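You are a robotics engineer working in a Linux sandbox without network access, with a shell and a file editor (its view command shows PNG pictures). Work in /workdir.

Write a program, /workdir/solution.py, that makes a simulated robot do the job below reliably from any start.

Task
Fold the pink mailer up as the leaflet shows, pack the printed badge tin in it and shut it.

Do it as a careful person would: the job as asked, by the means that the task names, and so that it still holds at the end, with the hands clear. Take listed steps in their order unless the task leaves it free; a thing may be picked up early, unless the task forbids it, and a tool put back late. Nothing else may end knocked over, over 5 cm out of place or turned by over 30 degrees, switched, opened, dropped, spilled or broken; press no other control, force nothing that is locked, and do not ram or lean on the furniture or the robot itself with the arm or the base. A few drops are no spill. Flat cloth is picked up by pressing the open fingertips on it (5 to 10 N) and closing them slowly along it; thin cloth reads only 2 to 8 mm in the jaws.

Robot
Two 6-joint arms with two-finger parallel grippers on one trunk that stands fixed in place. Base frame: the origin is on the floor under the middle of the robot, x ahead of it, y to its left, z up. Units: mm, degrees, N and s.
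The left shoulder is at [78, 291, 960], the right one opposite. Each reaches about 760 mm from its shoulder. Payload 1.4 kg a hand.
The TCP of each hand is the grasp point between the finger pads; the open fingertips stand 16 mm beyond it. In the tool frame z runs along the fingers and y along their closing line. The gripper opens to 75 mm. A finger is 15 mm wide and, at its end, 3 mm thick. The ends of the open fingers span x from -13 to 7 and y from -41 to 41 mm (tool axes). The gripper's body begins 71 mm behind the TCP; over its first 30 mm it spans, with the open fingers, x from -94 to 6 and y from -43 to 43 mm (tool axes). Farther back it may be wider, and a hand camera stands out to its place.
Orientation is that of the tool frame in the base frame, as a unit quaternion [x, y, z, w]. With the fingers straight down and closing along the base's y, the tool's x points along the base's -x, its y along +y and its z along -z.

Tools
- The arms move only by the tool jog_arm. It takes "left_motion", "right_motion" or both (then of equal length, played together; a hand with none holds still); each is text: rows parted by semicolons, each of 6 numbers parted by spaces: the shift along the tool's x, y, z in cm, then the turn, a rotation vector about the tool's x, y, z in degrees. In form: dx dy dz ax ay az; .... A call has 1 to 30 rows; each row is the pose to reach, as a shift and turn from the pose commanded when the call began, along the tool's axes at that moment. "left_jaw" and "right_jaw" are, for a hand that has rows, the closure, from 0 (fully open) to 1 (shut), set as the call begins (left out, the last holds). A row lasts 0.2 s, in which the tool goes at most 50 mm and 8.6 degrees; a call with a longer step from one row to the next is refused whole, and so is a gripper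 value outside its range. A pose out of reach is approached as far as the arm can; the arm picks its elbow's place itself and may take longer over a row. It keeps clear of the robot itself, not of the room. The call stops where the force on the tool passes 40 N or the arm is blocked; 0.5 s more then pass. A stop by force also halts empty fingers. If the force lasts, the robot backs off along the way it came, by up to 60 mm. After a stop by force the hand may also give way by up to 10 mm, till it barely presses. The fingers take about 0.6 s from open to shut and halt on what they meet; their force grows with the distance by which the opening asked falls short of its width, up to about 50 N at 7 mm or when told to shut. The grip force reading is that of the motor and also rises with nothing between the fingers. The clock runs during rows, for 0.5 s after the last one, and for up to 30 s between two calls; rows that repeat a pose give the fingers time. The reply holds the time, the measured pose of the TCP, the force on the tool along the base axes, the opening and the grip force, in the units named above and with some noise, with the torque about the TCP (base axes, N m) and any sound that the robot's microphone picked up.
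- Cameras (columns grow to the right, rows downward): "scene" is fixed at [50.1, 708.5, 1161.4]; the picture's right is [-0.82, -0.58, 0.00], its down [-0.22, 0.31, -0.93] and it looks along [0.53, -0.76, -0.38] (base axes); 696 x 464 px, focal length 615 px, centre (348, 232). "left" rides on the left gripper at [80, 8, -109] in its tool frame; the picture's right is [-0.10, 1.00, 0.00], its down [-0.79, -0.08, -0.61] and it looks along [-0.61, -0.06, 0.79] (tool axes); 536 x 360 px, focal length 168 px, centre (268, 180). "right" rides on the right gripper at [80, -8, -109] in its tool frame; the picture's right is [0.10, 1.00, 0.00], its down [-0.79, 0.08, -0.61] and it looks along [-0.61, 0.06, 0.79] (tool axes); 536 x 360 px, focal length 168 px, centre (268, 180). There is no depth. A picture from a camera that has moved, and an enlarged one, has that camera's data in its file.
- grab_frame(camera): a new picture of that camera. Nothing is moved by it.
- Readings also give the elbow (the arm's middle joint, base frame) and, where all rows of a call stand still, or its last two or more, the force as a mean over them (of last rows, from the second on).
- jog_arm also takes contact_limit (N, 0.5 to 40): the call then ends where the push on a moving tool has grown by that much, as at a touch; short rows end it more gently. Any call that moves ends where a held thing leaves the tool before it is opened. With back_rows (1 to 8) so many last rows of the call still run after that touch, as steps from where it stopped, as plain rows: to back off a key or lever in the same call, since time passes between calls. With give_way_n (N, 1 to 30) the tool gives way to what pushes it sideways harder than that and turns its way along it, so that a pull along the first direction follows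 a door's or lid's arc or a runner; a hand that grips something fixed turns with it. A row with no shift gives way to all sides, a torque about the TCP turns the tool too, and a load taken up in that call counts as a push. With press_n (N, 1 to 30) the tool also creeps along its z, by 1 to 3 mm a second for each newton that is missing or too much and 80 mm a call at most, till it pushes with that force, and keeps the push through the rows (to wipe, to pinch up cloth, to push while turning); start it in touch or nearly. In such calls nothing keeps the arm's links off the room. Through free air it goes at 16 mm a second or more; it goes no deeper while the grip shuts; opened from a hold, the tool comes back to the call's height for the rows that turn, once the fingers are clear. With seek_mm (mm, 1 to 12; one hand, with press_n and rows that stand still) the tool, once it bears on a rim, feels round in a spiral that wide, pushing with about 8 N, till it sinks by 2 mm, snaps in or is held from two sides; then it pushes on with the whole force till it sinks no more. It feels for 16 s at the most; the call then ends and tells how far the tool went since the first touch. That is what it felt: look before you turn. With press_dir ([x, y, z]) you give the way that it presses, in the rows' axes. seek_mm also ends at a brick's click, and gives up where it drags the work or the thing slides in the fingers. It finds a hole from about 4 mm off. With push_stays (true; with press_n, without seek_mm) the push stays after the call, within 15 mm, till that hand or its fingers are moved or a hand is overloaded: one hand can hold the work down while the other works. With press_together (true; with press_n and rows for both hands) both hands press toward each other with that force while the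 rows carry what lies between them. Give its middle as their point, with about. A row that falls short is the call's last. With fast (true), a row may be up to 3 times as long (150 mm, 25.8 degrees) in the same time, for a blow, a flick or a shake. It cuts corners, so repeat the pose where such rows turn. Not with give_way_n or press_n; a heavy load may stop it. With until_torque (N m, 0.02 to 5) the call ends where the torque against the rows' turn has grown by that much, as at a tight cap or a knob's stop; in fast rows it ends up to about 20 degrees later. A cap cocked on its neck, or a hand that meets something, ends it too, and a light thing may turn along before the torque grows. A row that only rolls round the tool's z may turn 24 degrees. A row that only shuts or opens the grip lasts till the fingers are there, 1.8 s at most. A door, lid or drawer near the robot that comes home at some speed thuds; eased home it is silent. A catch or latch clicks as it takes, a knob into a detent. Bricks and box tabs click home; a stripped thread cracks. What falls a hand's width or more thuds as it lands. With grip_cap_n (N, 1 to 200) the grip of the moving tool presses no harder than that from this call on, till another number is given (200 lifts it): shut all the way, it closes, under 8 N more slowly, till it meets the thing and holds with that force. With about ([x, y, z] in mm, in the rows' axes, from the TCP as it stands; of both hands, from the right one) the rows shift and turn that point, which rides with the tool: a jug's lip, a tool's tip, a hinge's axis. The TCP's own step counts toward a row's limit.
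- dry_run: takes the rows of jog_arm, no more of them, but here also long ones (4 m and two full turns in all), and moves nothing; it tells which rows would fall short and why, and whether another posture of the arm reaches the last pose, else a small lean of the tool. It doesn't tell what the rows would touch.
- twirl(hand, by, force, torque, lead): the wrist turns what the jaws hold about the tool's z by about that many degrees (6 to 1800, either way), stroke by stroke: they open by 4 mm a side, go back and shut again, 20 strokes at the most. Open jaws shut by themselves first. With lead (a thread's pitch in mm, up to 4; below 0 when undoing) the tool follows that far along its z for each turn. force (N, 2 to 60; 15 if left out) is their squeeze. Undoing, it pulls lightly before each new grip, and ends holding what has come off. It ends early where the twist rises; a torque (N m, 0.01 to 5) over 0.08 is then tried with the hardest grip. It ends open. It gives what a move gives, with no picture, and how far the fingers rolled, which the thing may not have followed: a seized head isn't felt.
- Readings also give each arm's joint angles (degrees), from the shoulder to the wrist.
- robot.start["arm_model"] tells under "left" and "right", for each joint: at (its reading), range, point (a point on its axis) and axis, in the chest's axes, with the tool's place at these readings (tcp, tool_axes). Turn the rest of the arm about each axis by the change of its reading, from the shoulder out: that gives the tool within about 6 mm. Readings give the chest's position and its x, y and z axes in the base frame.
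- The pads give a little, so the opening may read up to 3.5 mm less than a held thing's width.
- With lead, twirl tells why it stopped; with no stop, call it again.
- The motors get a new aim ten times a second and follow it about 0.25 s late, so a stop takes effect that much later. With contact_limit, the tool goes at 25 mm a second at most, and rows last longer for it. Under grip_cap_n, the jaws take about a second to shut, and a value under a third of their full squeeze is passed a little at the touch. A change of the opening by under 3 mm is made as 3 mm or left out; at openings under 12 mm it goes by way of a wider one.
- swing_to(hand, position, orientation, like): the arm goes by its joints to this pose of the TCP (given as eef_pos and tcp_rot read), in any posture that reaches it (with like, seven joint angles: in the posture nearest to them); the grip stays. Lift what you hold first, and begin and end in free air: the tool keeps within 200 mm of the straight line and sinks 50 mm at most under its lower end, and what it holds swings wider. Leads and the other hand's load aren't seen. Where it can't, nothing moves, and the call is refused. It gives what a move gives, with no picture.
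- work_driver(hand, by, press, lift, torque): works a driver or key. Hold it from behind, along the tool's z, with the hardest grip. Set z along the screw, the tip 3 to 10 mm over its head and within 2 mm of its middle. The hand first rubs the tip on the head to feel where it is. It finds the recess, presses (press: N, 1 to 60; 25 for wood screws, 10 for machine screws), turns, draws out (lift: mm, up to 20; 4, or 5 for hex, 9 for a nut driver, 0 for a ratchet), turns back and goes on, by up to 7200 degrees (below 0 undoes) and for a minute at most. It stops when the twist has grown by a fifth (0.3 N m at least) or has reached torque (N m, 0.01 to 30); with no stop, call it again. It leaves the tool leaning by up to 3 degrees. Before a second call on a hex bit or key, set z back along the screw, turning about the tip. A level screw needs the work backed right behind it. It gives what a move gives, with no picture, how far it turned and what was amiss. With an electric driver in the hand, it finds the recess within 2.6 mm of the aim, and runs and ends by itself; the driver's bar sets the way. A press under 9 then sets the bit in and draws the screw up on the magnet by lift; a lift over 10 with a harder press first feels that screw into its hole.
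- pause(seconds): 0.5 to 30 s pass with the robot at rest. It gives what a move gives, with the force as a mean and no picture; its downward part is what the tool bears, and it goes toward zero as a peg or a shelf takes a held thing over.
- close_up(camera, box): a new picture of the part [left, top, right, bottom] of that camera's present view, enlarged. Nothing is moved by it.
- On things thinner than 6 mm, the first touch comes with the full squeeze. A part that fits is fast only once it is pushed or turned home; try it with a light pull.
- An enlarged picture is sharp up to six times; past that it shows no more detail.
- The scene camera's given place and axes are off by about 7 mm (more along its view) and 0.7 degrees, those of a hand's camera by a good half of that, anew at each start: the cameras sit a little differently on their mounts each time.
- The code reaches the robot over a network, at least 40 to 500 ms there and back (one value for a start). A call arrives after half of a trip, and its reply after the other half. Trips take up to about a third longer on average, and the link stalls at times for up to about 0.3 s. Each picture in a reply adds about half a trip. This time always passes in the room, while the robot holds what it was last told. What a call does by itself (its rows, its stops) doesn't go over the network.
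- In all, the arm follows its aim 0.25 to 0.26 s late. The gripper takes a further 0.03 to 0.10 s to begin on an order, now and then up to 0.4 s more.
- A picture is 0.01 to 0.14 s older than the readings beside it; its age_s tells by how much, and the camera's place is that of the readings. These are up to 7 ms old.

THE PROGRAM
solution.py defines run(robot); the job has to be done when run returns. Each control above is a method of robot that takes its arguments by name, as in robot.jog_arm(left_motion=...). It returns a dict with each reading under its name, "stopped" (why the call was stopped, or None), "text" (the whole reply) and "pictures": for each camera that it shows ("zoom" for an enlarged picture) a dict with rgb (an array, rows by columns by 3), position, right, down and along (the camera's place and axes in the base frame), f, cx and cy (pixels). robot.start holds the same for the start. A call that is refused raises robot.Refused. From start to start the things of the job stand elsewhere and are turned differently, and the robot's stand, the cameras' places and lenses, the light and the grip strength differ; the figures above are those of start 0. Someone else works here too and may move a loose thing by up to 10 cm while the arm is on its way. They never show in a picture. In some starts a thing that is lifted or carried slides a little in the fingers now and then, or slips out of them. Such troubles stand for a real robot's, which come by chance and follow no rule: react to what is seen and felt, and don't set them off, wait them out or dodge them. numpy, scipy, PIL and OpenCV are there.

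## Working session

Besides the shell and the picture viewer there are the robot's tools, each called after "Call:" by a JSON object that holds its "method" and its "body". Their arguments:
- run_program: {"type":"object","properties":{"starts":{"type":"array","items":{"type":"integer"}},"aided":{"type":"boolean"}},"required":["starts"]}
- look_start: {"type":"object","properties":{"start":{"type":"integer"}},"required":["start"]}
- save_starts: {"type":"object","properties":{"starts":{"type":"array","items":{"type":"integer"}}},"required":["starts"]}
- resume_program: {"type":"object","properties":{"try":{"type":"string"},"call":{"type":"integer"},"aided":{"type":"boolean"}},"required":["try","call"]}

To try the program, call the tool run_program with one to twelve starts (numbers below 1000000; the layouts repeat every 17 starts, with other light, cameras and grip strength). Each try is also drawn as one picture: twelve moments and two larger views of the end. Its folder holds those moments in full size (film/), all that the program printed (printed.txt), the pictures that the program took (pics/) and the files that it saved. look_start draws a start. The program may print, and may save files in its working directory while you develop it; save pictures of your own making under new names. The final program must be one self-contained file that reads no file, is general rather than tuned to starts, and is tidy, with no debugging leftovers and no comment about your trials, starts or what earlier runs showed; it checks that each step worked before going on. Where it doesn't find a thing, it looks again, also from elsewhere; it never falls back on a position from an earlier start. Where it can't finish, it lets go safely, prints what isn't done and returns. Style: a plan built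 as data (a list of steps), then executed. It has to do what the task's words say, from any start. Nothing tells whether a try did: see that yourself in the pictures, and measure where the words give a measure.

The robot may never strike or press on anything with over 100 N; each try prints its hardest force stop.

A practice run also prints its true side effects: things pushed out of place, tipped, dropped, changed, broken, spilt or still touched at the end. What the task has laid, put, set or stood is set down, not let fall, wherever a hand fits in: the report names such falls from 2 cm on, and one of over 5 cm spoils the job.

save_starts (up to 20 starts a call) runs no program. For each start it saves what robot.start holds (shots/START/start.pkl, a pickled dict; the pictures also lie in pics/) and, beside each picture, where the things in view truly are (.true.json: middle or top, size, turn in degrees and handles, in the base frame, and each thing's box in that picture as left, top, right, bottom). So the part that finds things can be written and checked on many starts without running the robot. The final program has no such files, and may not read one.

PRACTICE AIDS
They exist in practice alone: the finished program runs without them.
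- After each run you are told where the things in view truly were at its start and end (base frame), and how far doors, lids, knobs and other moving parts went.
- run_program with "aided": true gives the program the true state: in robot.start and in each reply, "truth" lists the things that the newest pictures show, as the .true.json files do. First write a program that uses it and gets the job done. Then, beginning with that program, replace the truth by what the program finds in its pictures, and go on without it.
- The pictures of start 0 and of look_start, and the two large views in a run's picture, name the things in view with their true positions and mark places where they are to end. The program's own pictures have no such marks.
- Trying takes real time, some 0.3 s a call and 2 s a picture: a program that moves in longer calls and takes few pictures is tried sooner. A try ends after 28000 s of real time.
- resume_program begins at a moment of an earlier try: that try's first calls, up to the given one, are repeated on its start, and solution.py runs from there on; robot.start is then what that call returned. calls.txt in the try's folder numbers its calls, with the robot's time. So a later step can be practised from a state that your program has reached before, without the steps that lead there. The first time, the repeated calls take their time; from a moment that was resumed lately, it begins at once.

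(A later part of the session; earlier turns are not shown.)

```bash
cd /workdir && cat fin/d_see.py fin/e_find.py
```

```text
# ---------------------------------------------------------------- seeing the mailer

DIRECTIONS = 16
Rim = namedtuple("Rim", "panel point round pixel normal weight")


def sample(image, pixels):
    pixels = pixels.astype(np.float32)
    return cv2.remap(image, pixels[..., 0], pixels[..., 1], cv2.INTER_LINEAR, borderMode=cv2.BORDER_REPLICATE)


def nearest_drop(level, strength, pixels, normals, reach):
    """How far along each normal the picture falls most steeply, and how steeply by the second measure."""
    along = np.arange(-reach - 1.5, reach + 1.6, 0.5)
    lines = pixels[:, None] + normals[:, None] * along[:, None]
    drop, steep = (values[:, :-2] - values[:, 2:] for values in (sample(level, lines), sample(strength, lines)))
    along = along[1:-1]
    peaks = (steep >= np.roll(steep, 1, 1)) & (steep >= np.roll(steep, -1, 1)) & (abs(along) <= reach)
    best = (np.minimum(steep, 0.08) * peaks * np.exp(-(along / reach) ** 2)).argmax(1)
    rows = np.arange(len(best))
    share = np.clip(drop - 0.4 * drop[rows, best, None], 1e-9, None) * (abs(along - along[best, None]) < 1.6)
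    return share @ along / share.sum(1), (steep * peaks)[rows, best]


class View:
    """A picture with its camera's pose, its pinkness, and where the hands hide things."""

    def __init__(self, picture, camera, balls):
        self.camera, self.f = camera, picture["f"]
        self.centre = np.array([picture["cx"], picture["cy"]]) - 0.5
        self.rgb = cv2.GaussianBlur(picture["rgb"].astype(np.float32), (0, 0), 0.7)
        self.size = np.array(self.rgb.shape[1::-1])
        red, green, blue = cv2.split(self.rgb)
        self.tint = red + 0.7 * blue - 1.7 * green
        self.pink = self.tint / (red + 25)
        self.free = self.depth_of_balls(apply(inv(camera), balls[:, :3]), balls[:, 3])
        self.to_edge = self.edge_distances()

    def depth_of_balls(self, centres, radii):
        centres, radii = (v[norm(centres, axis=1) > radii + 20] for v in (centres, radii))
        rays = unit(self.rays(np.mgrid[1.5:self.size[0]:4, 1.5:self.size[1]:4].T))
        reach = rays @ centres.T
        met = (reach > 0) & (norm(centres, axis=1) ** 2 - reach ** 2 < radii ** 2)
        depth = np.where(met, (reach - radii) * rays[..., 2:], 1e4).min(-1).astype(np.float32)
        return cv2.resize(cv2.erode(depth, None), self.size, interpolation=cv2.INTER_NEAREST)

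    def edge_distances(self):
        """For each direction, the distance from each pixel to a place where pink ends in that direction."""
        dx, dy = (cv2.Sobel(self.pink, cv2.CV_32F, *order) for order in ((1, 0), (0, 1)))
        edge = cv2.Canny((dx * 1000).astype(np.int16), (dy * 1000).astype(np.int16), 140, 220, L2gradient=True) > 0
        edge &= cv2.dilate(self.pink, np.ones((5, 5))) > 0.1
        way = np.arctan2(-dy, -dx) * DIRECTIONS / math.tau
        off = [abs((way - k + DIRECTIONS / 2) % DIRECTIONS - DIRECTIONS / 2) > 1.1 for k in range(DIRECTIONS)]
        return np.array([cv2.distanceTransform((other | ~edge).astype(np.uint8), cv2.DIST_L2, 3) for other in off])

    def rays(self, pixels):
        return np.insert((pixels - self.centre) / self.f, 2, 1, axis=-1)

    def pixels(self, local):
        return local[..., :2] / np.maximum(local[..., 2:], 1) * self.f + self.centre

    def cells(self, local):
        """Row and column of points given in the camera's frame, and which of them are in plain view."""
        pixels = self.pixels(local)
        column, row = np.moveaxis(np.clip(pixels + 0.5, 0, self.size - 1).astype(int), -1, 0)
        shown = (pixels > 2).all(-1) & (pixels < self.size - 3).all(-1)
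        return row, column, shown & (local[..., 2] > 20) & (local[..., 2] < self.free[row, column])

    def rim(self, frames, chosen=True):
        """The points of the mailer's rims at which pink should be seen to end; frames are in the camera's frame."""
        back = inv(frames)
        eyes = back[:, :3, 3]
        eye = eyes[RIM_PANEL]
        point = RIM + np.outer(np.where(RIM_CUT, eye[:, 2] > BOARD / 2, 0.5), BOARD * Z)
        local = carried(frames, RIM_PANEL, point)
        keep = chosen & self.cells(local)[2] & (abs(unit(eye - point)[:, 2]) > 0.08)
        panel, way, cut, point, local, eye = (v[keep] for v in (RIM_PANEL, RIM_WAY, RIM_CUT, point, local, eye))
        pixel = self.pixels(local)
        run = self.pixels(carried(frames, panel, point + way)) - pixel
        normal = unit(run)[:, ::-1] * (-1, 1) * np.sign(eye[:, 2:] - BOARD / 2)
        band = ((self.pixels(carried(frames, panel, point * (1, 1, -1) + BOARD * Z)) - pixel) * normal).sum(1)
        scale = self.f / local[:, 2]

        def depth_of_card(pixels):
            rays = self.rays(pixels) @ frames[:, :3, :3]
            depth = (BOARD / 2 - eyes[:, 2:]) / (rays[..., 2] + 1e-9)
            number = np.arange(len(frames))[:, None]
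            met = (panel_at(eyes[:, None] + rays * depth[..., None]) == number) & (depth > 0) & (panel != number)
            return np.where(met, depth, np.inf).min(0)

        here, beyond = (depth_of_card(pixel + normal * out[:, None]) for out in (-scale, 1 + 3 * scale))
        keep = (np.minimum(here, beyond) > local[:, 2] + np.where(cut, 1, -3)) & (np.isinf(beyond) | (band > 0.9))
        weight = np.minimum(1, 2 * norm(run, axis=1)) * np.where(cut, 1, 0.6)
        return Rim(*(v[keep] for v in (panel, point, ~cut * scale * BOARD / 2, pixel, normal, weight)))

    def on_edges(self, local, normals, slack):
        row, column, shown = self.cells(local)
        way = np.round(np.arctan2(normals[:, 1], normals[:, 0]) * DIRECTIONS / math.tau).astype(int)
        slack = 1 + slack * self.f / np.maximum(local[..., 2], 20)
        return shown / (1 + (self.to_edge[way, row, column].clip(max=99) / slack) ** 2)

    def agreement(self, frames, slack):
        """How well a mailer with its panels at these frames explains the picture."""
        frames = inv(self.camera) @ frames
        rim = self.rim(frames)
        row, column, shown = self.cells(carried(frames, FACE_PANEL, FACE))
        found = self.on_edges(carried(frames, rim.panel, rim.point), rim.normal, slack)
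        return rim.weight @ (found - 0.35) - 0.4 * (shown & (self.pink[row, column] < 0.07)).sum()

    def match(self, frames, reach, chosen=True):
        """The rim's points moved to where the picture shows them, and the share of them that it shows."""
        rim = self.rim(frames, chosen)
        if not len(rim.panel):
            return rim, 0.0
        out, steep = nearest_drop(self.tint, self.pink, rim.pixel + rim.normal * rim.round[:, None], rim.normal, reach)
        found = steep > 0.02
        return Rim(*(v[found] for v in rim._replace(pixel=rim.pixel + rim.normal * out[:, None]))), found.mean()

    def misses(self, frames, rim):
        return ((self.pixels(carried(frames, rim.panel, rim.point)) - rim.pixel) * rim.normal).sum(1) * rim.weight


def robust_step(misses, x, prior, spread, scale):
    """One Gauss-Newton step that heeds outliers little; also gives the information matrix."""
    now = misses(x)
    slope = np.array([misses(x + nudge) - now for nudge in 0.01 * np.eye(len(x))]).T / 0.01
    step = np.zeros(len(x))
    for _ in range(4):
        weighted = slope.T / (scale ** 2 + (now + slope @ step) ** 2) / 4
        information = weighted @ slope + np.diag(spread ** -2.0)
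        step = -np.linalg.solve(information, weighted @ now + (x - prior) / spread ** 2)
    return x + step, information


def refine_mailer(views, place, angles):
    """Fits the mailer's place and crease angles to the rims; also gives the share of the rims that is seen."""
    count = 3 + len(CREASES)
    x = prior = np.r_[place, [angles[name] for name in CREASES], np.zeros(6 * len(views))]
    spread = np.r_[6, 6, 3, np.full(len(CREASES), 3), np.tile([0.6] * 3 + [0.2] * 3, len(views))]

    def frames(x):
        world = standing(x[:3], dict(zip(CREASES, x[3:count])))
        return [inv(view.camera @ from_six(six)) @ world for view, six in zip(views, x[count:].reshape(-1, 6))]

    for reach in (7, 5, 4, 3, 2, 2):
        rims, shares = zip(*(view.match(local, reach) for view, local in zip(views, frames(x))))
        x, information = robust_step(lambda x: np.concatenate(
            [view.misses(local, rim) for view, local, rim in zip(views, frames(x), rims)]), x, prior, spread, reach / 5)
    found = np.array([len(rim.panel) for rim in rims])
    return x[:3], dict(zip(CREASES, x[3:count])), found.sum() / max((found / np.maximum(shares, 0.01)).sum(), 40)


def search_place(views, place, angles, span, step):
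    """The place, up to so far from a given one, at which the mailer's rims best meet the pictures' edges."""
    shifts = np.array(list(itertools.product(np.arange(-span, span + 1, step), repeat=2)))
    yaws = np.arange(-span / 4, span / 4 + 0.1, step / 2)
    frames, score = standing(place, angles), 0
    for view in views:
        rim = view.rim(inv(view.camera) @ frames)
        points = carried(frames, rim.panel, rim.point) - (*place[:2], 0)
        moved = np.insert(shifts + place[:2], 2, 0, axis=1)[:, None]
        score = score + np.array([view.on_edges(apply(inv(view.camera), points @ turn(Z, yaw).T + moved),
                                                rim.normal, step * 0.6) @ rim.weight for yaw in yaws])
    yaw, shift = np.unravel_index(score.argmax(), score.shape)
    return place + np.r_[shifts[shift], yaws[yaw]]


def fit_mailer(views, place, angles, unsure, span=24):
    """Finds the mailer near a place. Creases named in unsure may be anywhere in the range given there."""
    expected, angles = angles, dict(angles)

    def merit(name, angle):
        frames = standing(place, {**angles, name: angle})
        return sum(view.agreement(frames, 2.5) for view in views) - min(abs(angle - expected[name]) / 8, 2.5)

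    place = search_place(views, place, angles, span, 4 if span < 50 else 8)
    for _ in range(min(len(unsure), 2)):
        for name, (low, high) in unsure.items():
            angles[name] = max(steps(low, high, 2 if name in ("back", "lid") else 4), key=lambda a: merit(name, a))
    return refine_mailer(views, place, angles)


# ---------------------------------------------------------------- finding things, and the arms' errors

CELL = 4.0
GROUND = np.mgrid[0:900:CELL, -560:720:CELL].transpose(1, 2, 0)
Sighting = namedtuple("Sighting", "shot camera weight")


def from_above(view, image, ground, height):
    """A picture's values at points of a level plane, and how squarely it shows them, from 0 to 1."""
    points = np.insert(ground, 2, TABLE + height, axis=-1)
    local = apply(inv(view.camera), points)
    return sample(image, view.pixels(local)), view.cells(local)[2] * unit(view.camera[:3, 3] - points)[..., 2] ** 3


def find_blank(views):
    """The rough place of the flat blank: where its shape covers most pink and least else."""
    votes, count = 0, 0.05
    for view in views:
        pink, shown = from_above(view, view.pink, GROUND, BOARD)
        votes, count = votes + np.sign(pink - 0.1) * shown, count + shown
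    around = np.mgrid[-280:281:CELL, -280:281:CELL].transpose(1, 2, 0)
    fits = []
    for yaw in range(-270, 90, 4):
        shape = (panel_at(around @ turn(Z, yaw)[:2, :2]) >= 0).astype(np.float32)
        score = cv2.filter2D((votes / count).astype(np.float32), -1, shape / shape.sum(), borderType=cv2.BORDER_CONSTANT)
        fits.append((score.max(), *GROUND.reshape(-1, 2)[score.argmax()], yaw))
    if max(fits)[0] < 0.25:
        raise Setback("the flat mailer is not to be seen")
    return np.array(max(fits)[1:])


def sight_blank(shot, view, place):
    """The camera's pose in the frame of the flat blank, from the blank's rim alone; None if it doesn't fit."""
    flat, x = standing(place, {}), np.zeros(6)
    for reach in (24, 18, 13, 9, 6, 4, 3, 2, 2):
        rim, share = view.match(inv(view.camera @ from_six(x)) @ flat, reach, RIM_OUTERMOST)
        x, information = robust_step(lambda x: view.misses(inv(view.camera @ from_six(x)) @ flat, rim),
                                     x, np.zeros(6), np.repeat([30.0, 5.0], 3), reach / 8)
    if share < 0.8 or len(rim.panel) < 70:
        return None
    doubt = inv(information) + np.diag(np.repeat([0.3, 0.1], 3) ** 2)
    return Sighting(shot, inv(on_table(place)) @ view.camera @ from_six(x), inv(np.linalg.cholesky(doubt)))


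def fit_errors(rounds, places):
    """Both arms' errors from rounds of sightings, the blank's place in each round, and the misfit of the last."""
    size = 2 * len(ERRORS)

    def misses(x):
        errors = dict(zip(HANDS, x[:size].reshape(2, -1)))
        parts = [(errors[hand] - ERRORS) / ERRORS_SPREAD for hand in HANDS]
        for sightings, place in zip(rounds, x[size:].reshape(-1, 3)):
            parts += [weight @ to_six(inv(on_table(place) @ camera) @ true_camera(shot, errors[shot.hand]))
                      for shot, camera, weight in sightings]
        return np.concatenate(parts)

    fit = least_squares(misses, np.r_[ERRORS, ERRORS, np.ravel(places)], method="lm", ftol=1e-3)
    misfit = np.sqrt(np.mean(fit.fun[-6 * len(rounds[-1]):] ** 2))
    return dict(zip(HANDS, fit.x[:size].reshape(2, -1))), list(fit.x[size:].reshape(-1, 3)), misfit


TIN = np.array([95.0, 55.0, 24.0])
TIN_RIM = np.array(list(along_outline(TIN[:2] / 2 * [(1, -1), (1, 1), (-1, 1), (-1, -1)], 3)))
TIN_RIM = TIN_RIM[(abs(TIN_RIM[:, :2]) < TIN[:2] / 2 - 12).any(1)]


def find_tin(views, near, within, height=0.0):
    """The place of the tin, a white oblong with a pink print, or None if it isn't seen so near to a point."""
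    around = np.mgrid[-within - 70:within + 70:3.0, -within - 70:within + 70:3.0].transpose(1, 2, 0)
    light, printed, count = 0, 0, 0.01
    for view in views:
        green, square = from_above(view, np.log(view.rgb[..., 1] + 20), around + near, height + TIN[2])
        pink = from_above(view, view.pink, around + near, height + TIN[2])[0]
        level = cv2.blur(green * square, (75, 75)) / (cv2.blur(square, (75, 75)) + 1e-6)
        light = light + square * np.where(pink < 0.1, np.clip(green - level, -0.15, 0.25), 0)
        printed, count = printed + square * (pink > 0.3), count + square
    light, printed = (np.float32(image / count) for image in (light, printed))
    allowed = (norm(around, axis=-1) < within) & (cv2.dilate(cv2.blur(printed, (5, 5)), np.ones((11, 11))) > 0.2)
    patch, fits = np.mgrid[-72:73:3.0, -72:73:3.0].transpose(1, 2, 0), []
    for yaw in range(-90, 90, 6):
        beyond = (abs(patch @ turn(Z, yaw)[:2, :2]) - TIN[:2] / 2).max(-1)
        border, ring = (beyond < 0) & (beyond > -12), (beyond > 4) & (beyond < 16)
        score = cv2.filter2D(light, -1, border / border.sum() - ring / ring.sum()) * allowed
        fits.append((score.max(), *(around + near).reshape(-1, 2)[score.argmax()], yaw))
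    return refine_tin(views, np.array(max(fits)[1:]), height) if max(fits)[0] > 0.14 else None


def refine_tin(views, guess, height):
    """Fits the tin's place to those edges of its top that stand against what lies behind it."""
    def pixels(view, place, points):
        return view.pixels(apply(inv(view.camera) @ on_table(place), points + (height + TIN[2]) * Z))

    place, out = guess, np.cross(TIN_RIM[:, 3:], Z)
    for reach in (7, 4, 2):
        edges = []
        for view in views:
            frame = inv(view.camera) @ shifted(on_table(place), 0, 0, height + TIN[2])
            far = (unit(inv(frame)[:3, 3] - TIN_RIM[:, :3]) * out).sum(1) < 0.1
            point, way = np.hsplit(TIN_RIM[far & view.cells(apply(frame, TIN_RIM[:, :3]))[2]], 2)
            if len(point):
                pixel, green = pixels(view, place, point), view.rgb[..., 1] / 255
                normal = unit(pixels(view, place, point + way) - pixel)[:, ::-1] * (-1, 1)
                offset, steep = nearest_drop(green, green / 2, pixel, normal, reach)
                edges.append((view, point, pixel + normal * offset[:, None], normal * (steep[:, None] > 0.02)))
        if edges:
            place = robust_step(lambda x: np.concatenate(
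                [((pixels(view, x, point) - pixel) * normal).sum(1) for view, point, pixel, normal in edges]),
                place, guess, np.full(3, 6.0), reach / 3)[0]
    return place


class Stand(namedtuple("Stand", "frame right left")):
    """The leaflet's stand: the frame of its sloping face, x pointing into it, and its ends along y."""

    def clearance(self, points):
        x, y, _ = np.moveaxis(apply(inv(self.frame), points), -1, 0)
        return np.max([-x, self.right - y, y - self.left], 0)


def stand_frame(x, yaw, slope):
    return pose(turn(Z, yaw) @ turn(Y, slope), (x, 0, TABLE))


def find_stand(views, place):
    """The leaflet's stand: the sloping plane on which all views agree about its pink drawings."""
    drawings = []
    for view in views:
        camera = inv(on_table(place)) @ view.camera
        rays = view.rays(np.mgrid[:view.size[0], :view.size[1]].T) @ camera[:3, :3].T
        blank = panel_at(camera[:3, 3] + rays * camera[2, 3] / np.maximum(-rays[..., 2:], 0.01)) >= 0
        blank = cv2.dilate(blank.astype(np.uint8), np.ones((9, 9))) > 0
        drawings.append((view.pink > 0.12) & (view.pink < 0.5) & ~blank)
    sheet = np.mgrid[0:1, -300:700:8, 15:200:8].reshape(3, -1).T

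    def accord(plane):
        pink, other = 0, 0
        for view, drawing in zip(views, drawings):
            row, column, shown = view.cells(apply(inv(view.camera) @ stand_frame(*plane), sheet))
            pink, other = pink + (shown & drawing[row, column]), other + (shown & ~drawing[row, column])
        return pink * (pink - 1 - 0.3 * other)

    def discord(plane):
        return -accord(plane).sum()

    best = min(itertools.product(range(440, 940, 20), range(-28, 29, 7), [32]), key=discord)
    simplex = best + np.vstack([np.zeros(3), np.diag([10, 4, 4])])
    fit = minimize(discord, best, method="Nelder-Mead", options={"initial_simplex": simplex, "maxfev": 120})
    if fit.fun > -300:
        raise Setback("the leaflet's stand is not to be seen")
    drawn = sheet[accord(fit.x) > 0.3 * accord(fit.x).max(), 1]
    return Stand(stand_frame(*fit.x), drawn.min() - 50, drawn.max() + 50)


def find_table_edge(views, axis, start, span):
    """Where the table or the sight of it ends, going from a start toward the robot (axis 0) or to the right (axis 1)."""
    along = np.arange(start, start - 330, -3.0)
    ground = np.stack(np.meshgrid(along, np.arange(*span, 4.0), indexing="ij"), -1)[..., ::1 - 2 * axis]
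    line, count = 0, 0
    for view in views:
        colour, square = from_above(view, np.log(view.rgb + 20), ground, 0)
        square = np.minimum(square[2:], square[:-2]) * (from_above(view, view.pink, ground, 0)[0][:-2] < 0.08)
        line, count = line + square * (abs(colour[2:] - colour[:-2]).max(-1) > 0.06), count + square
    ended = (line.sum(1) > 0.55 * count.sum(1)) | (count.mean(1) < 0.15)
    return along[1 + np.argmax(np.r_[ended, True])]
```

```bash
cd /workdir && for f in exp/e10.py exp/e11.py exp/e12.py exp/e14.py exp/e15.py exp/e16.py mk.sh res.sh last.sh tmp/survey.py; do echo "== $f"; cat $f; done; ls src; cat src/dev.py
```

```text
== exp/e10.py
def run(robot):
    d=begin(robot)
    d.m('left',at_tip(attitude('left',10),(-150,80,120)),gap=40,mm=40)
    hold(d,'right',65,-20,gap=60,tilt=42,force=24); d.look('start')
    peel(d,'left',143,90,78,top=65,f=7); d.look('peeled')
    crank(d,'left','back',top=62,lean=-14,e=55); d.look('brest'); mark(d,'cranked')
    back1(d,'left')
    unhold(d,'right'); hold(d,'right',170,0,gap=72,tilt=35,force=28); mark(d,'held')
    back2(d,'left'); mark(d,'backup')
== exp/e11.py
def run(robot):
    d=begin(robot); h='right'
    unhold(d,'left',15); hold(d,'left',42,-8,gap=30,tilt=30,force=22,lean=7,z=15)
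    square(d,h); d.m(h,at_tip(attitude(h,20),(212,0,90))); peel(d,h,205,93,0,top=60,f=4); d.look('peeled'); mark(d,'peeled')
    if d.ang['right outer']>10: side(d,h); mark(d,'side')
== exp/e12.py
def run(robot):
    d=begin(robot)
    unhold(d,'left'); park(d,'left'); park(d,'right')
    rock(d,'left'); park(d,'left'); rock(d,'right'); park(d,'right')
    hold(d,'left',42,-8,gap=30,tilt=30,force=22,lean=7,z=70); d.look('held'); mark(d,'rocked')
    h='right'; d.m(h,at_tip(attitude(h,20),(230,0,110))); side(d,h); mark(d,'side')
== exp/e14.py
def run(robot):
    d=begin(robot)
    park(d,'right'); unhold(d,'left',70); park(d,'left')
    hold(d,'right',42,-8,gap=30,tilt=30,force=16,lean=7,z=70); d.look('held')
    h='left'; d.m(h,at_tip(attitude(h,20),(-230,0,110))); side(d,h); park(d,'left'); unhold(d,'right',70); park(d,'right'); mark(d,'built')
    pack(d,'right',(387,-255),137); clamp(d,'right'); d.look('clamped'); mark(d,'packed')
    d.m('left',at_tip(attitude('left',35,0,90),(-150,20,220))); tuck1(d,'left'); mark(d,'t1'); tuck2(d,'left'); mark(d,'t2')
== exp/e15.py
def run(robot):
    d=begin(robot)
    wing1(d,'left'); mark(d,'w1'); wing2(d,'left'); mark(d,'wl')
    unclamp(d,'right'); d.m('right',shifted(d.here('right'),120,0,0)); park(d,'left'); d.look('free'); clamp(d,'left'); carry(d,'left',pose(turn(Z,-96),[380,-40,740])); d.look('carried')
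    wing1(d,'right'); wing2(d,'right'); mark(d,'wr')
    d.m('right',at_tip(attitude('right',35,0,90),(140,50,220))); tuck1(d,'right'); tuck2(d,'right'); mark(d,'t2')
== exp/e16.py
def run(robot):
    d=begin(robot)
    shut(d,'right'); mark(d,'in')
    for i in range(3): d.take(d.r.pause(seconds=20)); d.look('end',['left','right','zoom'])
== mk.sh
#!/bin/bash
cd /workdir; cat src/kin.py src/box.py src/geo.py src/dev.py src/mot.py src/lab.py exp/acts.py "$@" > solution.py; python3 -m py_compile solution.py
== res.sh
#!/bin/bash
# res.sh run call exp
cd /workdir; python3 -c "
import pickle,glob; print('RESUME='+repr(pickle.load(open(glob.glob('runs/$1*/states.pkl')[0],'rb'))[$2]))" > tmp/resume.py; ./mk.sh tmp/resume.py $3
== last.sh
#!/bin/bash
R=$(ls -d /workdir/runs/* | tail -1); echo $R; cat $R/log.txt | cut -c1-${1:-220}
== tmp/survey.py
BENCH=(370,70,-90)
SURVEY=[(200,-20,200,0,5,60),(150,-20,180,25,20,90),(130,10,150,30,-10,20),(150,10,150,5,25,0),(170,-30,120,35,-8,100),(210,0,120,-10,12,80)]
def run(robot):
    import pickle
    rig=Rig(robot); out=[]
    for h in HANDS: rig.anchor(h)
    for s in SURVEY:
        rig.play({h:Move([on_table(BENCH)@stance(h,*s)]*2,0) for h in HANDS},mm=40)
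        balls=np.vstack([arm_balls(hand, arm.tool, arm.gap) for hand, arm in rig.arms.items()])
        out+=[(tuple(rig.shoot(h)),balls,to_six(inv(rig.arms[h].aim)@rig.arms[h].tool)) for h in HANDS]
    pickle.dump(out,open('survey.pkl','wb'))
box.py
dev.py
geo.py
kin.py
lab.py
mot.py
shape.py
import pickle
from PIL import Image
np.set_printoptions(precision=1,suppress=True,linewidth=200)
def between(a,b,t):
    r=Rotation.from_matrix(a[:3,:3].T@b[:3,:3]).as_rotvec()
    return pose(a[:3,:3]@Rotation.from_rotvec(r*t).as_matrix(),a[:3,3]*(1-t)+b[:3,3]*t)
def gap(a,b):
    return np.linalg.norm(a[:3,3]-b[:3,3]),np.degrees(Rotation.from_matrix(a[:3,:3].T@b[:3,:3]).magnitude())
class Dev:
    def __init__(s,robot):
        s.r=robot; s.last=robot.start; s.P={}; s.T={}; s.n=0; s.f=open('log.txt','w')
        s.cmd={h:s.read(h) for h in SIDE}; s.take(robot.start); s.n=0
    def log(s,*a): print(f'[{s.n}]',*a,file=s.f,flush=True)
    def take(s,r):
        s.n+=1
        if 'left_eef_pos' in r: s.last=r
        for t in (r.get('truth') or []): s.T[t['name'].replace('pink mailer ','')]=dict(t,n=s.n)
        if r.get('stopped'): s.log('STOPPED',r['stopped'])
        for l in r['text'].split('\n'):
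            if l and not l.startswith(('left','right','chest','t:')) and 'pictures' not in r or 'reach' in l or 'sound' in l or 'heard' in l or 'click' in l: s.log(l[:200])
        return r
    def read(s,h):
        return pose(Rotation.from_quat(s.last[h+'_tcp_rot']).as_matrix(),s.last[h+'_eef_pos'])
    def swing(s,h,T):
        s.take(s.r.swing_to(hand=h,position=T[:3,3].tolist(),orientation=Rotation.from_matrix(T[:3,:3]).as_quat().tolist()))
        s.cmd[h]=T
    def go(s,left=None,right=None,mm=30,deg=8,lj=None,rj=None,**kw):
        paths={h:([p] if isinstance(p,np.ndarray) else list(p)) for h,p in (('left',left),('right',right)) if p is not None}
        jaw={'left':lj,'right':rj}
        for h in SIDE:
            if jaw[h] is not None and h not in paths: paths[h]=[s.cmd[h]]
        n=max(map(len,paths.values()))
        for h in paths: paths[h]=[s.cmd[h]]+paths[h]+[paths[h][-1]]*(n-len(paths[h]))
        rows={h:[] for h in paths}
        for i in range(n):
            k=max(1,max(int(np.ceil(max(np.divide(gap(p[i],p[i+1]),(mm,deg))))) for p in paths.values()))
            for h,p in paths.items(): rows[h]+=[between(p[i],p[i+1],(j+1)/k) for j in range(k)]
        N=len(rows[h])
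        for a in range(0,N,30):
            args=dict(kw)
            for h in rows:
                D=[inv(s.cmd[h])@T for T in rows[h][a:a+30]]
                args[h+'_motion']=';'.join(' '.join(f'{v:.4f}' for v in [*d[:3,3]/10,*Rotation.from_matrix(d[:3,:3]).as_rotvec(degrees=True)]) for d in D)
                if jaw[h] is not None: args[h+'_jaw']=jaw[h]
                s.cmd[h]=rows[h][a:a+30][-1]
            r=s.take(s.r.jog_arm(**args))
            if r['stopped'] or 'out of reach' in r['text']:
                for h in rows: s.cmd[h]=s.read(h)
                break
        return r
    def st(s,h,tag=''):
        a=s.read(h);c=s.cmd[h]
        s.log(tag,h,'cmd',c[:3,3],'err',a[:3,3]-c[:3,3],Rotation.from_matrix(a[:3,:3]@c[:3,:3].T).as_rotvec(degrees=True),'F',s.last[h+'_wrist_force'],'gap',s.last[h+'_finger_gap'])
    def pic(s,name,cam,box=None):
        r=s.take(s.r.close_up(camera=cam,box=[int(v) for v in box]) if box is not None else s.r.grab_frame(camera=cam))
        p=dict(list(r['pictures'].values())[0]); p['read']={h:s.read(h) for h in SIDE}; p['truth']=dict(s.T); p['cmd']=dict(s.cmd);p['last']={k:v for k,v in s.last.items() if k not in('pictures','truth')}
        Image.fromarray(p['rgb']).save(name+'.png'); pickle.dump(p,open(name+'.pkl','wb'))
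        return p
    def zoom(s,name,at,size):
        p=s.scene; d=np.asarray(at)-p['position']; z=d@p['along']
        u=p['cx']+p['f']*(d@p['right'])/z; v=p['cy']+p['f']*(d@p['down'])/z; w=min(size*p['f']/z/2,347)
        u=np.clip(u,w,696-w);v=np.clip(v,w*2/3,464-w*2/3)
        return s.pic(name,'scene',[u-w,v-w*2/3,u+w,v+w*2/3])
    def angles(s,tag=''):
        m=s.T['pink mailer']
        s.log(tag,'BOX',m['centre'],m['yaw'],m['tilt'],{k:v['now'] for k,v in s.T.items() if 'now' in v and v['n']>=s.n-1 and abs(v['now'])>0.4})
def tool(tip,z,x,off=(0,0,16)):
    z=unit(z); x=unit(np.asarray(x,float)-z*(z@np.asarray(x,float))); R=np.column_stack([x,np.cross(z,x),z])
    return pose(R,np.asarray(tip,float)-R@off)
def boxframe(d):
    m=d.T['pink mailer']; return pose(turn(Z,m['yaw']),[m['centre'][0],m['centre'][1],740])
def sn(a): return math.sin(math.radians(a))
def cs(a): return math.cos(math.radians(a))

def tipst(d,B,h,tag=''):
    a=apply(inv(B)@d.read(h),[0,0,16]);c=apply(inv(B)@d.cmd[h],[0,0,16])
    d.log(tag,h[0],'cmd',c,'is',a,'F',B[:3,:3].T@d.last[h+'_wrist_force'],'gap',d.last[h+'_finger_gap'])
```

```bash
cd /workdir && cat src/lab.py src/mot.py src/shape.py; sed -n 1,200p src/geo.py | grep -n "def touch" -A14
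```

```text
class Lab(Mot):
    """moves in the box frame; state from truth"""
    B=None; ang={}; opening=None
    def m(s,h,path=None,gap=None,f=None,mm=20,states=None,**kw):
        if s.opening is None: s.opening={k:s.last[k+'_finger_gap'] for k in SIDE}
        if gap is not None: s.opening[h]=gap
        if isinstance(path,np.ndarray): path=[path]
        a={h:None if path is None else [s.B@p for p in path],h[0]+'j':None if gap is None else 1-gap/75,h[0]+'f':None if f is None else np.array(f,float)@s.B[:3,:3].T}
        return s.mv(mm=mm,**a,**kw)
    def here(s,h): return inv(s.B)@s.aim[h]
    def look(s,name,cams=('left','right'),keep=True):
        n0=s.n
        for c in cams:
            if c=='zoom': s.zoom(f'{name}_z',s.B[:3,3]+[0,0,40],420)
            else: s.pic(f'{name}_{c[0]}',c)
        ang=dict(s.ang); seen={}
        for k,v in s.T.items():
            if 'now' in v and v['n']>n0:
                k=k.replace(' wall top',' top').replace(' wall','').replace('lid wing','wing').replace(' flap',''); ang[k]=v['now']; seen[k]=v
        m=s.T['pink mailer']; B=pose(turn(Z,m['yaw']),[*m['centre'][:2],740]); fr=panel_frames(ang)
        P=[(0,0,0)];Q=[m['centre']]
        for k,v in seen.items():
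            par,cr,way,o=PANELS[k]
            if par=='floor' or (par in seen and PANELS[par][0]=='floor' and 'ear' not in k): P.append(apply(fr[k],cr));Q.append(v['pivot'])
        if len(P)>2:
            from scipy.optimize import least_squares
            x=least_squares(lambda x:np.r_[(apply(pose(turn(Z,x[2]),[*x[:2],740]),P)-Q)[:,:2].ravel(),x[2]-m['yaw']],[*m['centre'][:2],m['yaw']]).x
            B=pose(turn(Z,x[2]),[*x[:2],740])
        s.log(name,'BOX',B[:2,3],round(math.degrees(math.atan2(B[1,0],B[0,0])),1),'z',m['centre'][2],'tilt',m['tilt'],' '.join(f"{''.join(w[0] for w in k.split()) if ' ' in k else k}={ang[k]:.0f}" for k in PANELS if k in seen and abs(ang[k])>.5))
        s.ang=ang
        if keep: s.B=B
def _take(s,r,_t=Dev.take):
    r=_t(s,r)
    return r
Lab.take=_take
def mark(d,name):
    r=d.take(d.r.pause(seconds=.5)); d.states=getattr(d,'states',{})
    d.states[d.n]=pickle.dumps({k:getattr(d,k) for k in ('cmd','aim','way','push','T','n','B','ang','opening')}); pickle.dump(d.states,open('states.pkl','wb')); d.log('MARK',name)
def begin(robot):
    d=Lab(robot); d.B=pose(turn(Z,-92.9),[350.1,52,740])
    if RESUME: d.__dict__.update(pickle.loads(RESUME))
    return d
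STIFF=np.array([80,80,80,10,10,10.])
FLEX=np.array([0,.11,.10,.33,.29,0]); PLAY=np.array([.17,0,0,0,.05,.04]); DROP=np.array([0,0,0,.11,.07,0])
def weight_arms(h,q):
    return jacobian(h,q,apply(arm_points(h,q)[-1],(-40,0,-115)))[:3].T@-Z/100
CAL={'left':([0.22,-0.82,-0.1,-1.16,0.45,1.28],[0,.16,.12,.21,.41,0],[-2,1.62,-1.2]),'right':([0.16,-0.41,0.12,2.15,0.27,1.33],[0,.05,.11,.46,.15,0],[12.76,-2.16,-.43])}
class Mot(Dev):
    def __init__(s,robot):
        super().__init__(robot); s.scene=SCENE
        s.way={h:np.zeros(6) for h in SIDE}; s.push={h:np.zeros(3) for h in SIDE}; s.aim={h:s.true(h) for h in SIDE}; s.rec=[]
    def q(s,h): return joints(h,s.read(h))[0]
    def off(s,h,q,way):
        g=weight_arms(h,q); return CAL[h][0]+CAL[h][1]*g+DROP*np.tanh(g*30)-PLAY*way
    def true(s,h):
        q=s.q(h); return pose(at=CAL[h][2])@arm_points(h,q+s.off(h,q,s.way[h]))[-1]
    def mv(s,left=None,right=None,mm=25,deg=7,lj=None,rj=None,lf=None,rf=None,**kw):
        paths={h:([p] if isinstance(p,np.ndarray) else list(p)) for h,p in (('left',left),('right',right)) if p is not None}
        jaw={'left':lj,'right':rj}; F={'left':lf,'right':rf}
        for h in SIDE:
            if (jaw[h] is not None or F[h] is not None) and h not in paths: paths[h]=[s.aim[h]]*3
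        n=max(map(len,paths.values()))
        for h in paths: paths[h]=[s.aim[h]]+paths[h]+[paths[h][-1]]*(n-len(paths[h]))
        rows={h:[] for h in paths}; fs={h:[] for h in paths}
        for h in paths:
            f=np.array(s.push[h] if F[h] is None else F[h],float).reshape(-1,3); F[h]=[s.push[h]]+list(f)+[f[-1]]*(n-len(f))
        for i in range(n):
            k=max(1,max(int(np.ceil(max(np.divide(gap(p[i],p[i+1]),(mm,deg))))) for p in paths.values()))
            k=max(k,max(int(np.ceil(np.linalg.norm(F[h][i+1]-F[h][i])/2.5)) for h in paths))
            for h,p in paths.items(): rows[h]+=[between(p[i],p[i+1],(j+1)/k) for j in range(k)]; fs[h]+=[F[h][i]+(F[h][i+1]-F[h][i])*(j+1)/k for j in range(k)]
        out={}
        for h in rows:
            q0=joints(h,pose(at=-np.array(CAL[h][2]))@s.aim[h])[0]; out[h]=[]; f1=fs[h][-1]; worst=99
            for i,T in enumerate(rows[h]):
                Tb=pose(at=-np.array(CAL[h][2]))@T
                q,m=joints(h,Tb); worst=min(worst,m); s.way[h]=np.clip(s.way[h]+(q-q0)/.08,-1,1); q0=q
                g=abs(weight_arms(h,q)); fr=np.array([.26,.22*g[1],.22*g[2],.45,.45,.42])
                f=fs[h][i]
                ff=np.degrees(jacobian(h,q,apply(Tb,[0,0,16]))[:3].T@f/1000/STIFF)
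                qm=q-s.off(h,q,s.way[h]); qc=qm+fr*s.way[h]+ff
                out[h].append(arm_points(h,qc)[-1])
            if worst<3: s.log('MARGIN',h,worst,q)
            s.aim[h]=rows[h][-1]; s.push[h]=f1; s.rec.append([h,qm,qc,s.way[h].copy(),f1,mm])
        r=s.go(left=out.get('left'),right=out.get('right'),mm=49,deg=8.5,lj=lj,rj=rj,**kw)
        for rec in s.rec[-len(rows):]: rec+=[s.q(rec[0]),s.last[rec[0]+'_wrist_force'],s.n]
        pickle.dump(s.rec,open('rec.pkl','wb'))
        if r['stopped'] or 'out of reach' in r['text']: raise SystemError('stopped')
        return r
    def tip(s,B,h,tag='',off=(0,0,16)):
        a=apply(inv(B)@s.true(h),off);c=apply(inv(B)@s.aim[h],off)
        s.log(tag,h[0],'aim',c,'err',a-c,'F',B[:3,:3].T@s.last[h+'_wrist_force'],'gap',s.last[h+'_finger_gap'])
SCENE={k:np.array(v) for k,v in {'position': [2.1, 612.1, 1208.1], 'right': [-0.8625, -0.5061, 0.0], 'down': [-0.2303, 0.3925, -0.8905], 'along': [0.4507, -0.768, -0.455], 'f': 607.3, 'cx': 348.0, 'cy': 232.0, 'age_s': 0.038}.items()}
RESUME=None
def _take(s,r,_t=Dev.take):
    r=_t(s,r)
    if hasattr(s,'aim'):
        s.states=getattr(s,'states',{}); s.states[s.n]=pickle.dumps({k:getattr(s,k) for k in ('cmd','aim','way','push','T','n')}); pickle.dump(s.states,open('states.pkl','wb'))
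    return r
Mot.take=_take
def begin(robot):
    d=Mot(robot)
    if RESUME:
        d.__dict__.update(pickle.loads(RESUME))
    return d
_i=Dev.__init__
def _init(s,robot):
    if 'left_eef_pos' not in robot.start:
        class Rb:
            start=robot.pause(seconds=.5)
            def __getattr__(self,k): return getattr(robot,k)
        _i(s,Rb()); global RESUME; st=pickle.loads(RESUME); st['n']+=1; RESUME=pickle.dumps(st)
    else: _i(s,robot)
Dev.__init__=_init
def finger_spheres():
    out=[]
    for z in (15,12,8,4,0,-5,-11,-18,-26,-34,-43,-52,-60):
        back=np.interp(z,[-62,-33,16],[-94,-48,-6]); th=np.interp(z,[-54,-11,16],[22,6.7,2])
        for x in np.linspace(5,back+1,max(3,int((6-back)/7))):
            t=max(2,th*np.interp(x,[back,back/2,6],[.3,1,1]))
            out.append((min(x,6-t/2),t/2,z,t/2))
    return np.array(out)
FING=finger_spheres()
def hand_spheres(h,T,opening,arm=True):
    s=SIDE[h]; f=FING+[0,opening/2,0,0]
    P=list(f)+list(f*[1,-1,1,1])
    P+=[(x,y,-80,9) for x in np.linspace(-85,-3,7) for y in np.linspace(-34,34,6)]
    P+=[(-44,0,z,30) for z in (-105,-125,-145,-166)]
    P+=[(x,8*s,-122,7) for x in range(-10,80,12)]+[(88,8*s,-120,18)]
    P=np.array(P); P[:,:3]=apply(T,P[:,:3])
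    if not arm: return P
    q=joints(h,T)[0]; sh,el,wr,hub,_=arm_points(h,q); ac=turn(Z,-s*q[0])[:,1]; fw=np.cross(ac,unit(wr-hub))
    E=[(*(hub+fw*50),32),(*(hub+fw*25),30),(*((hub+wr)/2),33),(*wr,36)]+[(*(wr+(el-wr)*t),34) for t in (.15,.3,.45,.6,.8,1)]
    return np.vstack([P,E])
def arms_gap(TL,gl,TR,gr):
    a=hand_spheres('left',TL,gl);b=hand_spheres('right',TR,gr)
    d=np.linalg.norm(a[:,None,:3]-b[None,:,:3],axis=-1)-a[:,None,3]-b[None,:,3]
    return d.min(),np.unravel_index(d.argmin(),d.shape)
35:def touch(panel, angles, spot, rot, face=-1, opening=0.0, toward=None, length=10.0):
36-    """The tool pose at which the fingers just touch a panel's outer (-1) or inner (1) face at a spot."""
37-    frame = panel_frames(angles)[panel]
38-    tool = at_tip(rot, apply(frame, (*spot, BOARD / 2 * (1 + face))), opening, toward)
39-    finger = finger_points(length) + (0, opening / 2, 0)
40-    points = apply(inv(frame) @ tool, np.vstack([finger, finger * (1, -1, 1)]))
41-    points = points[inside(PANELS[panel][3], points)]
42-    sunk = (face * (BOARD / 2 * (1 + face) - points[:, 2])).max(initial=0.0)
43-    return pose(at=face * sunk * frame[:3, 2]) @ tool
44-
45-
46-def steps(a, b, step=6.0):
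47-    return np.linspace(a, b, int(abs(b - a) / step) + 2)
48-
49-
```

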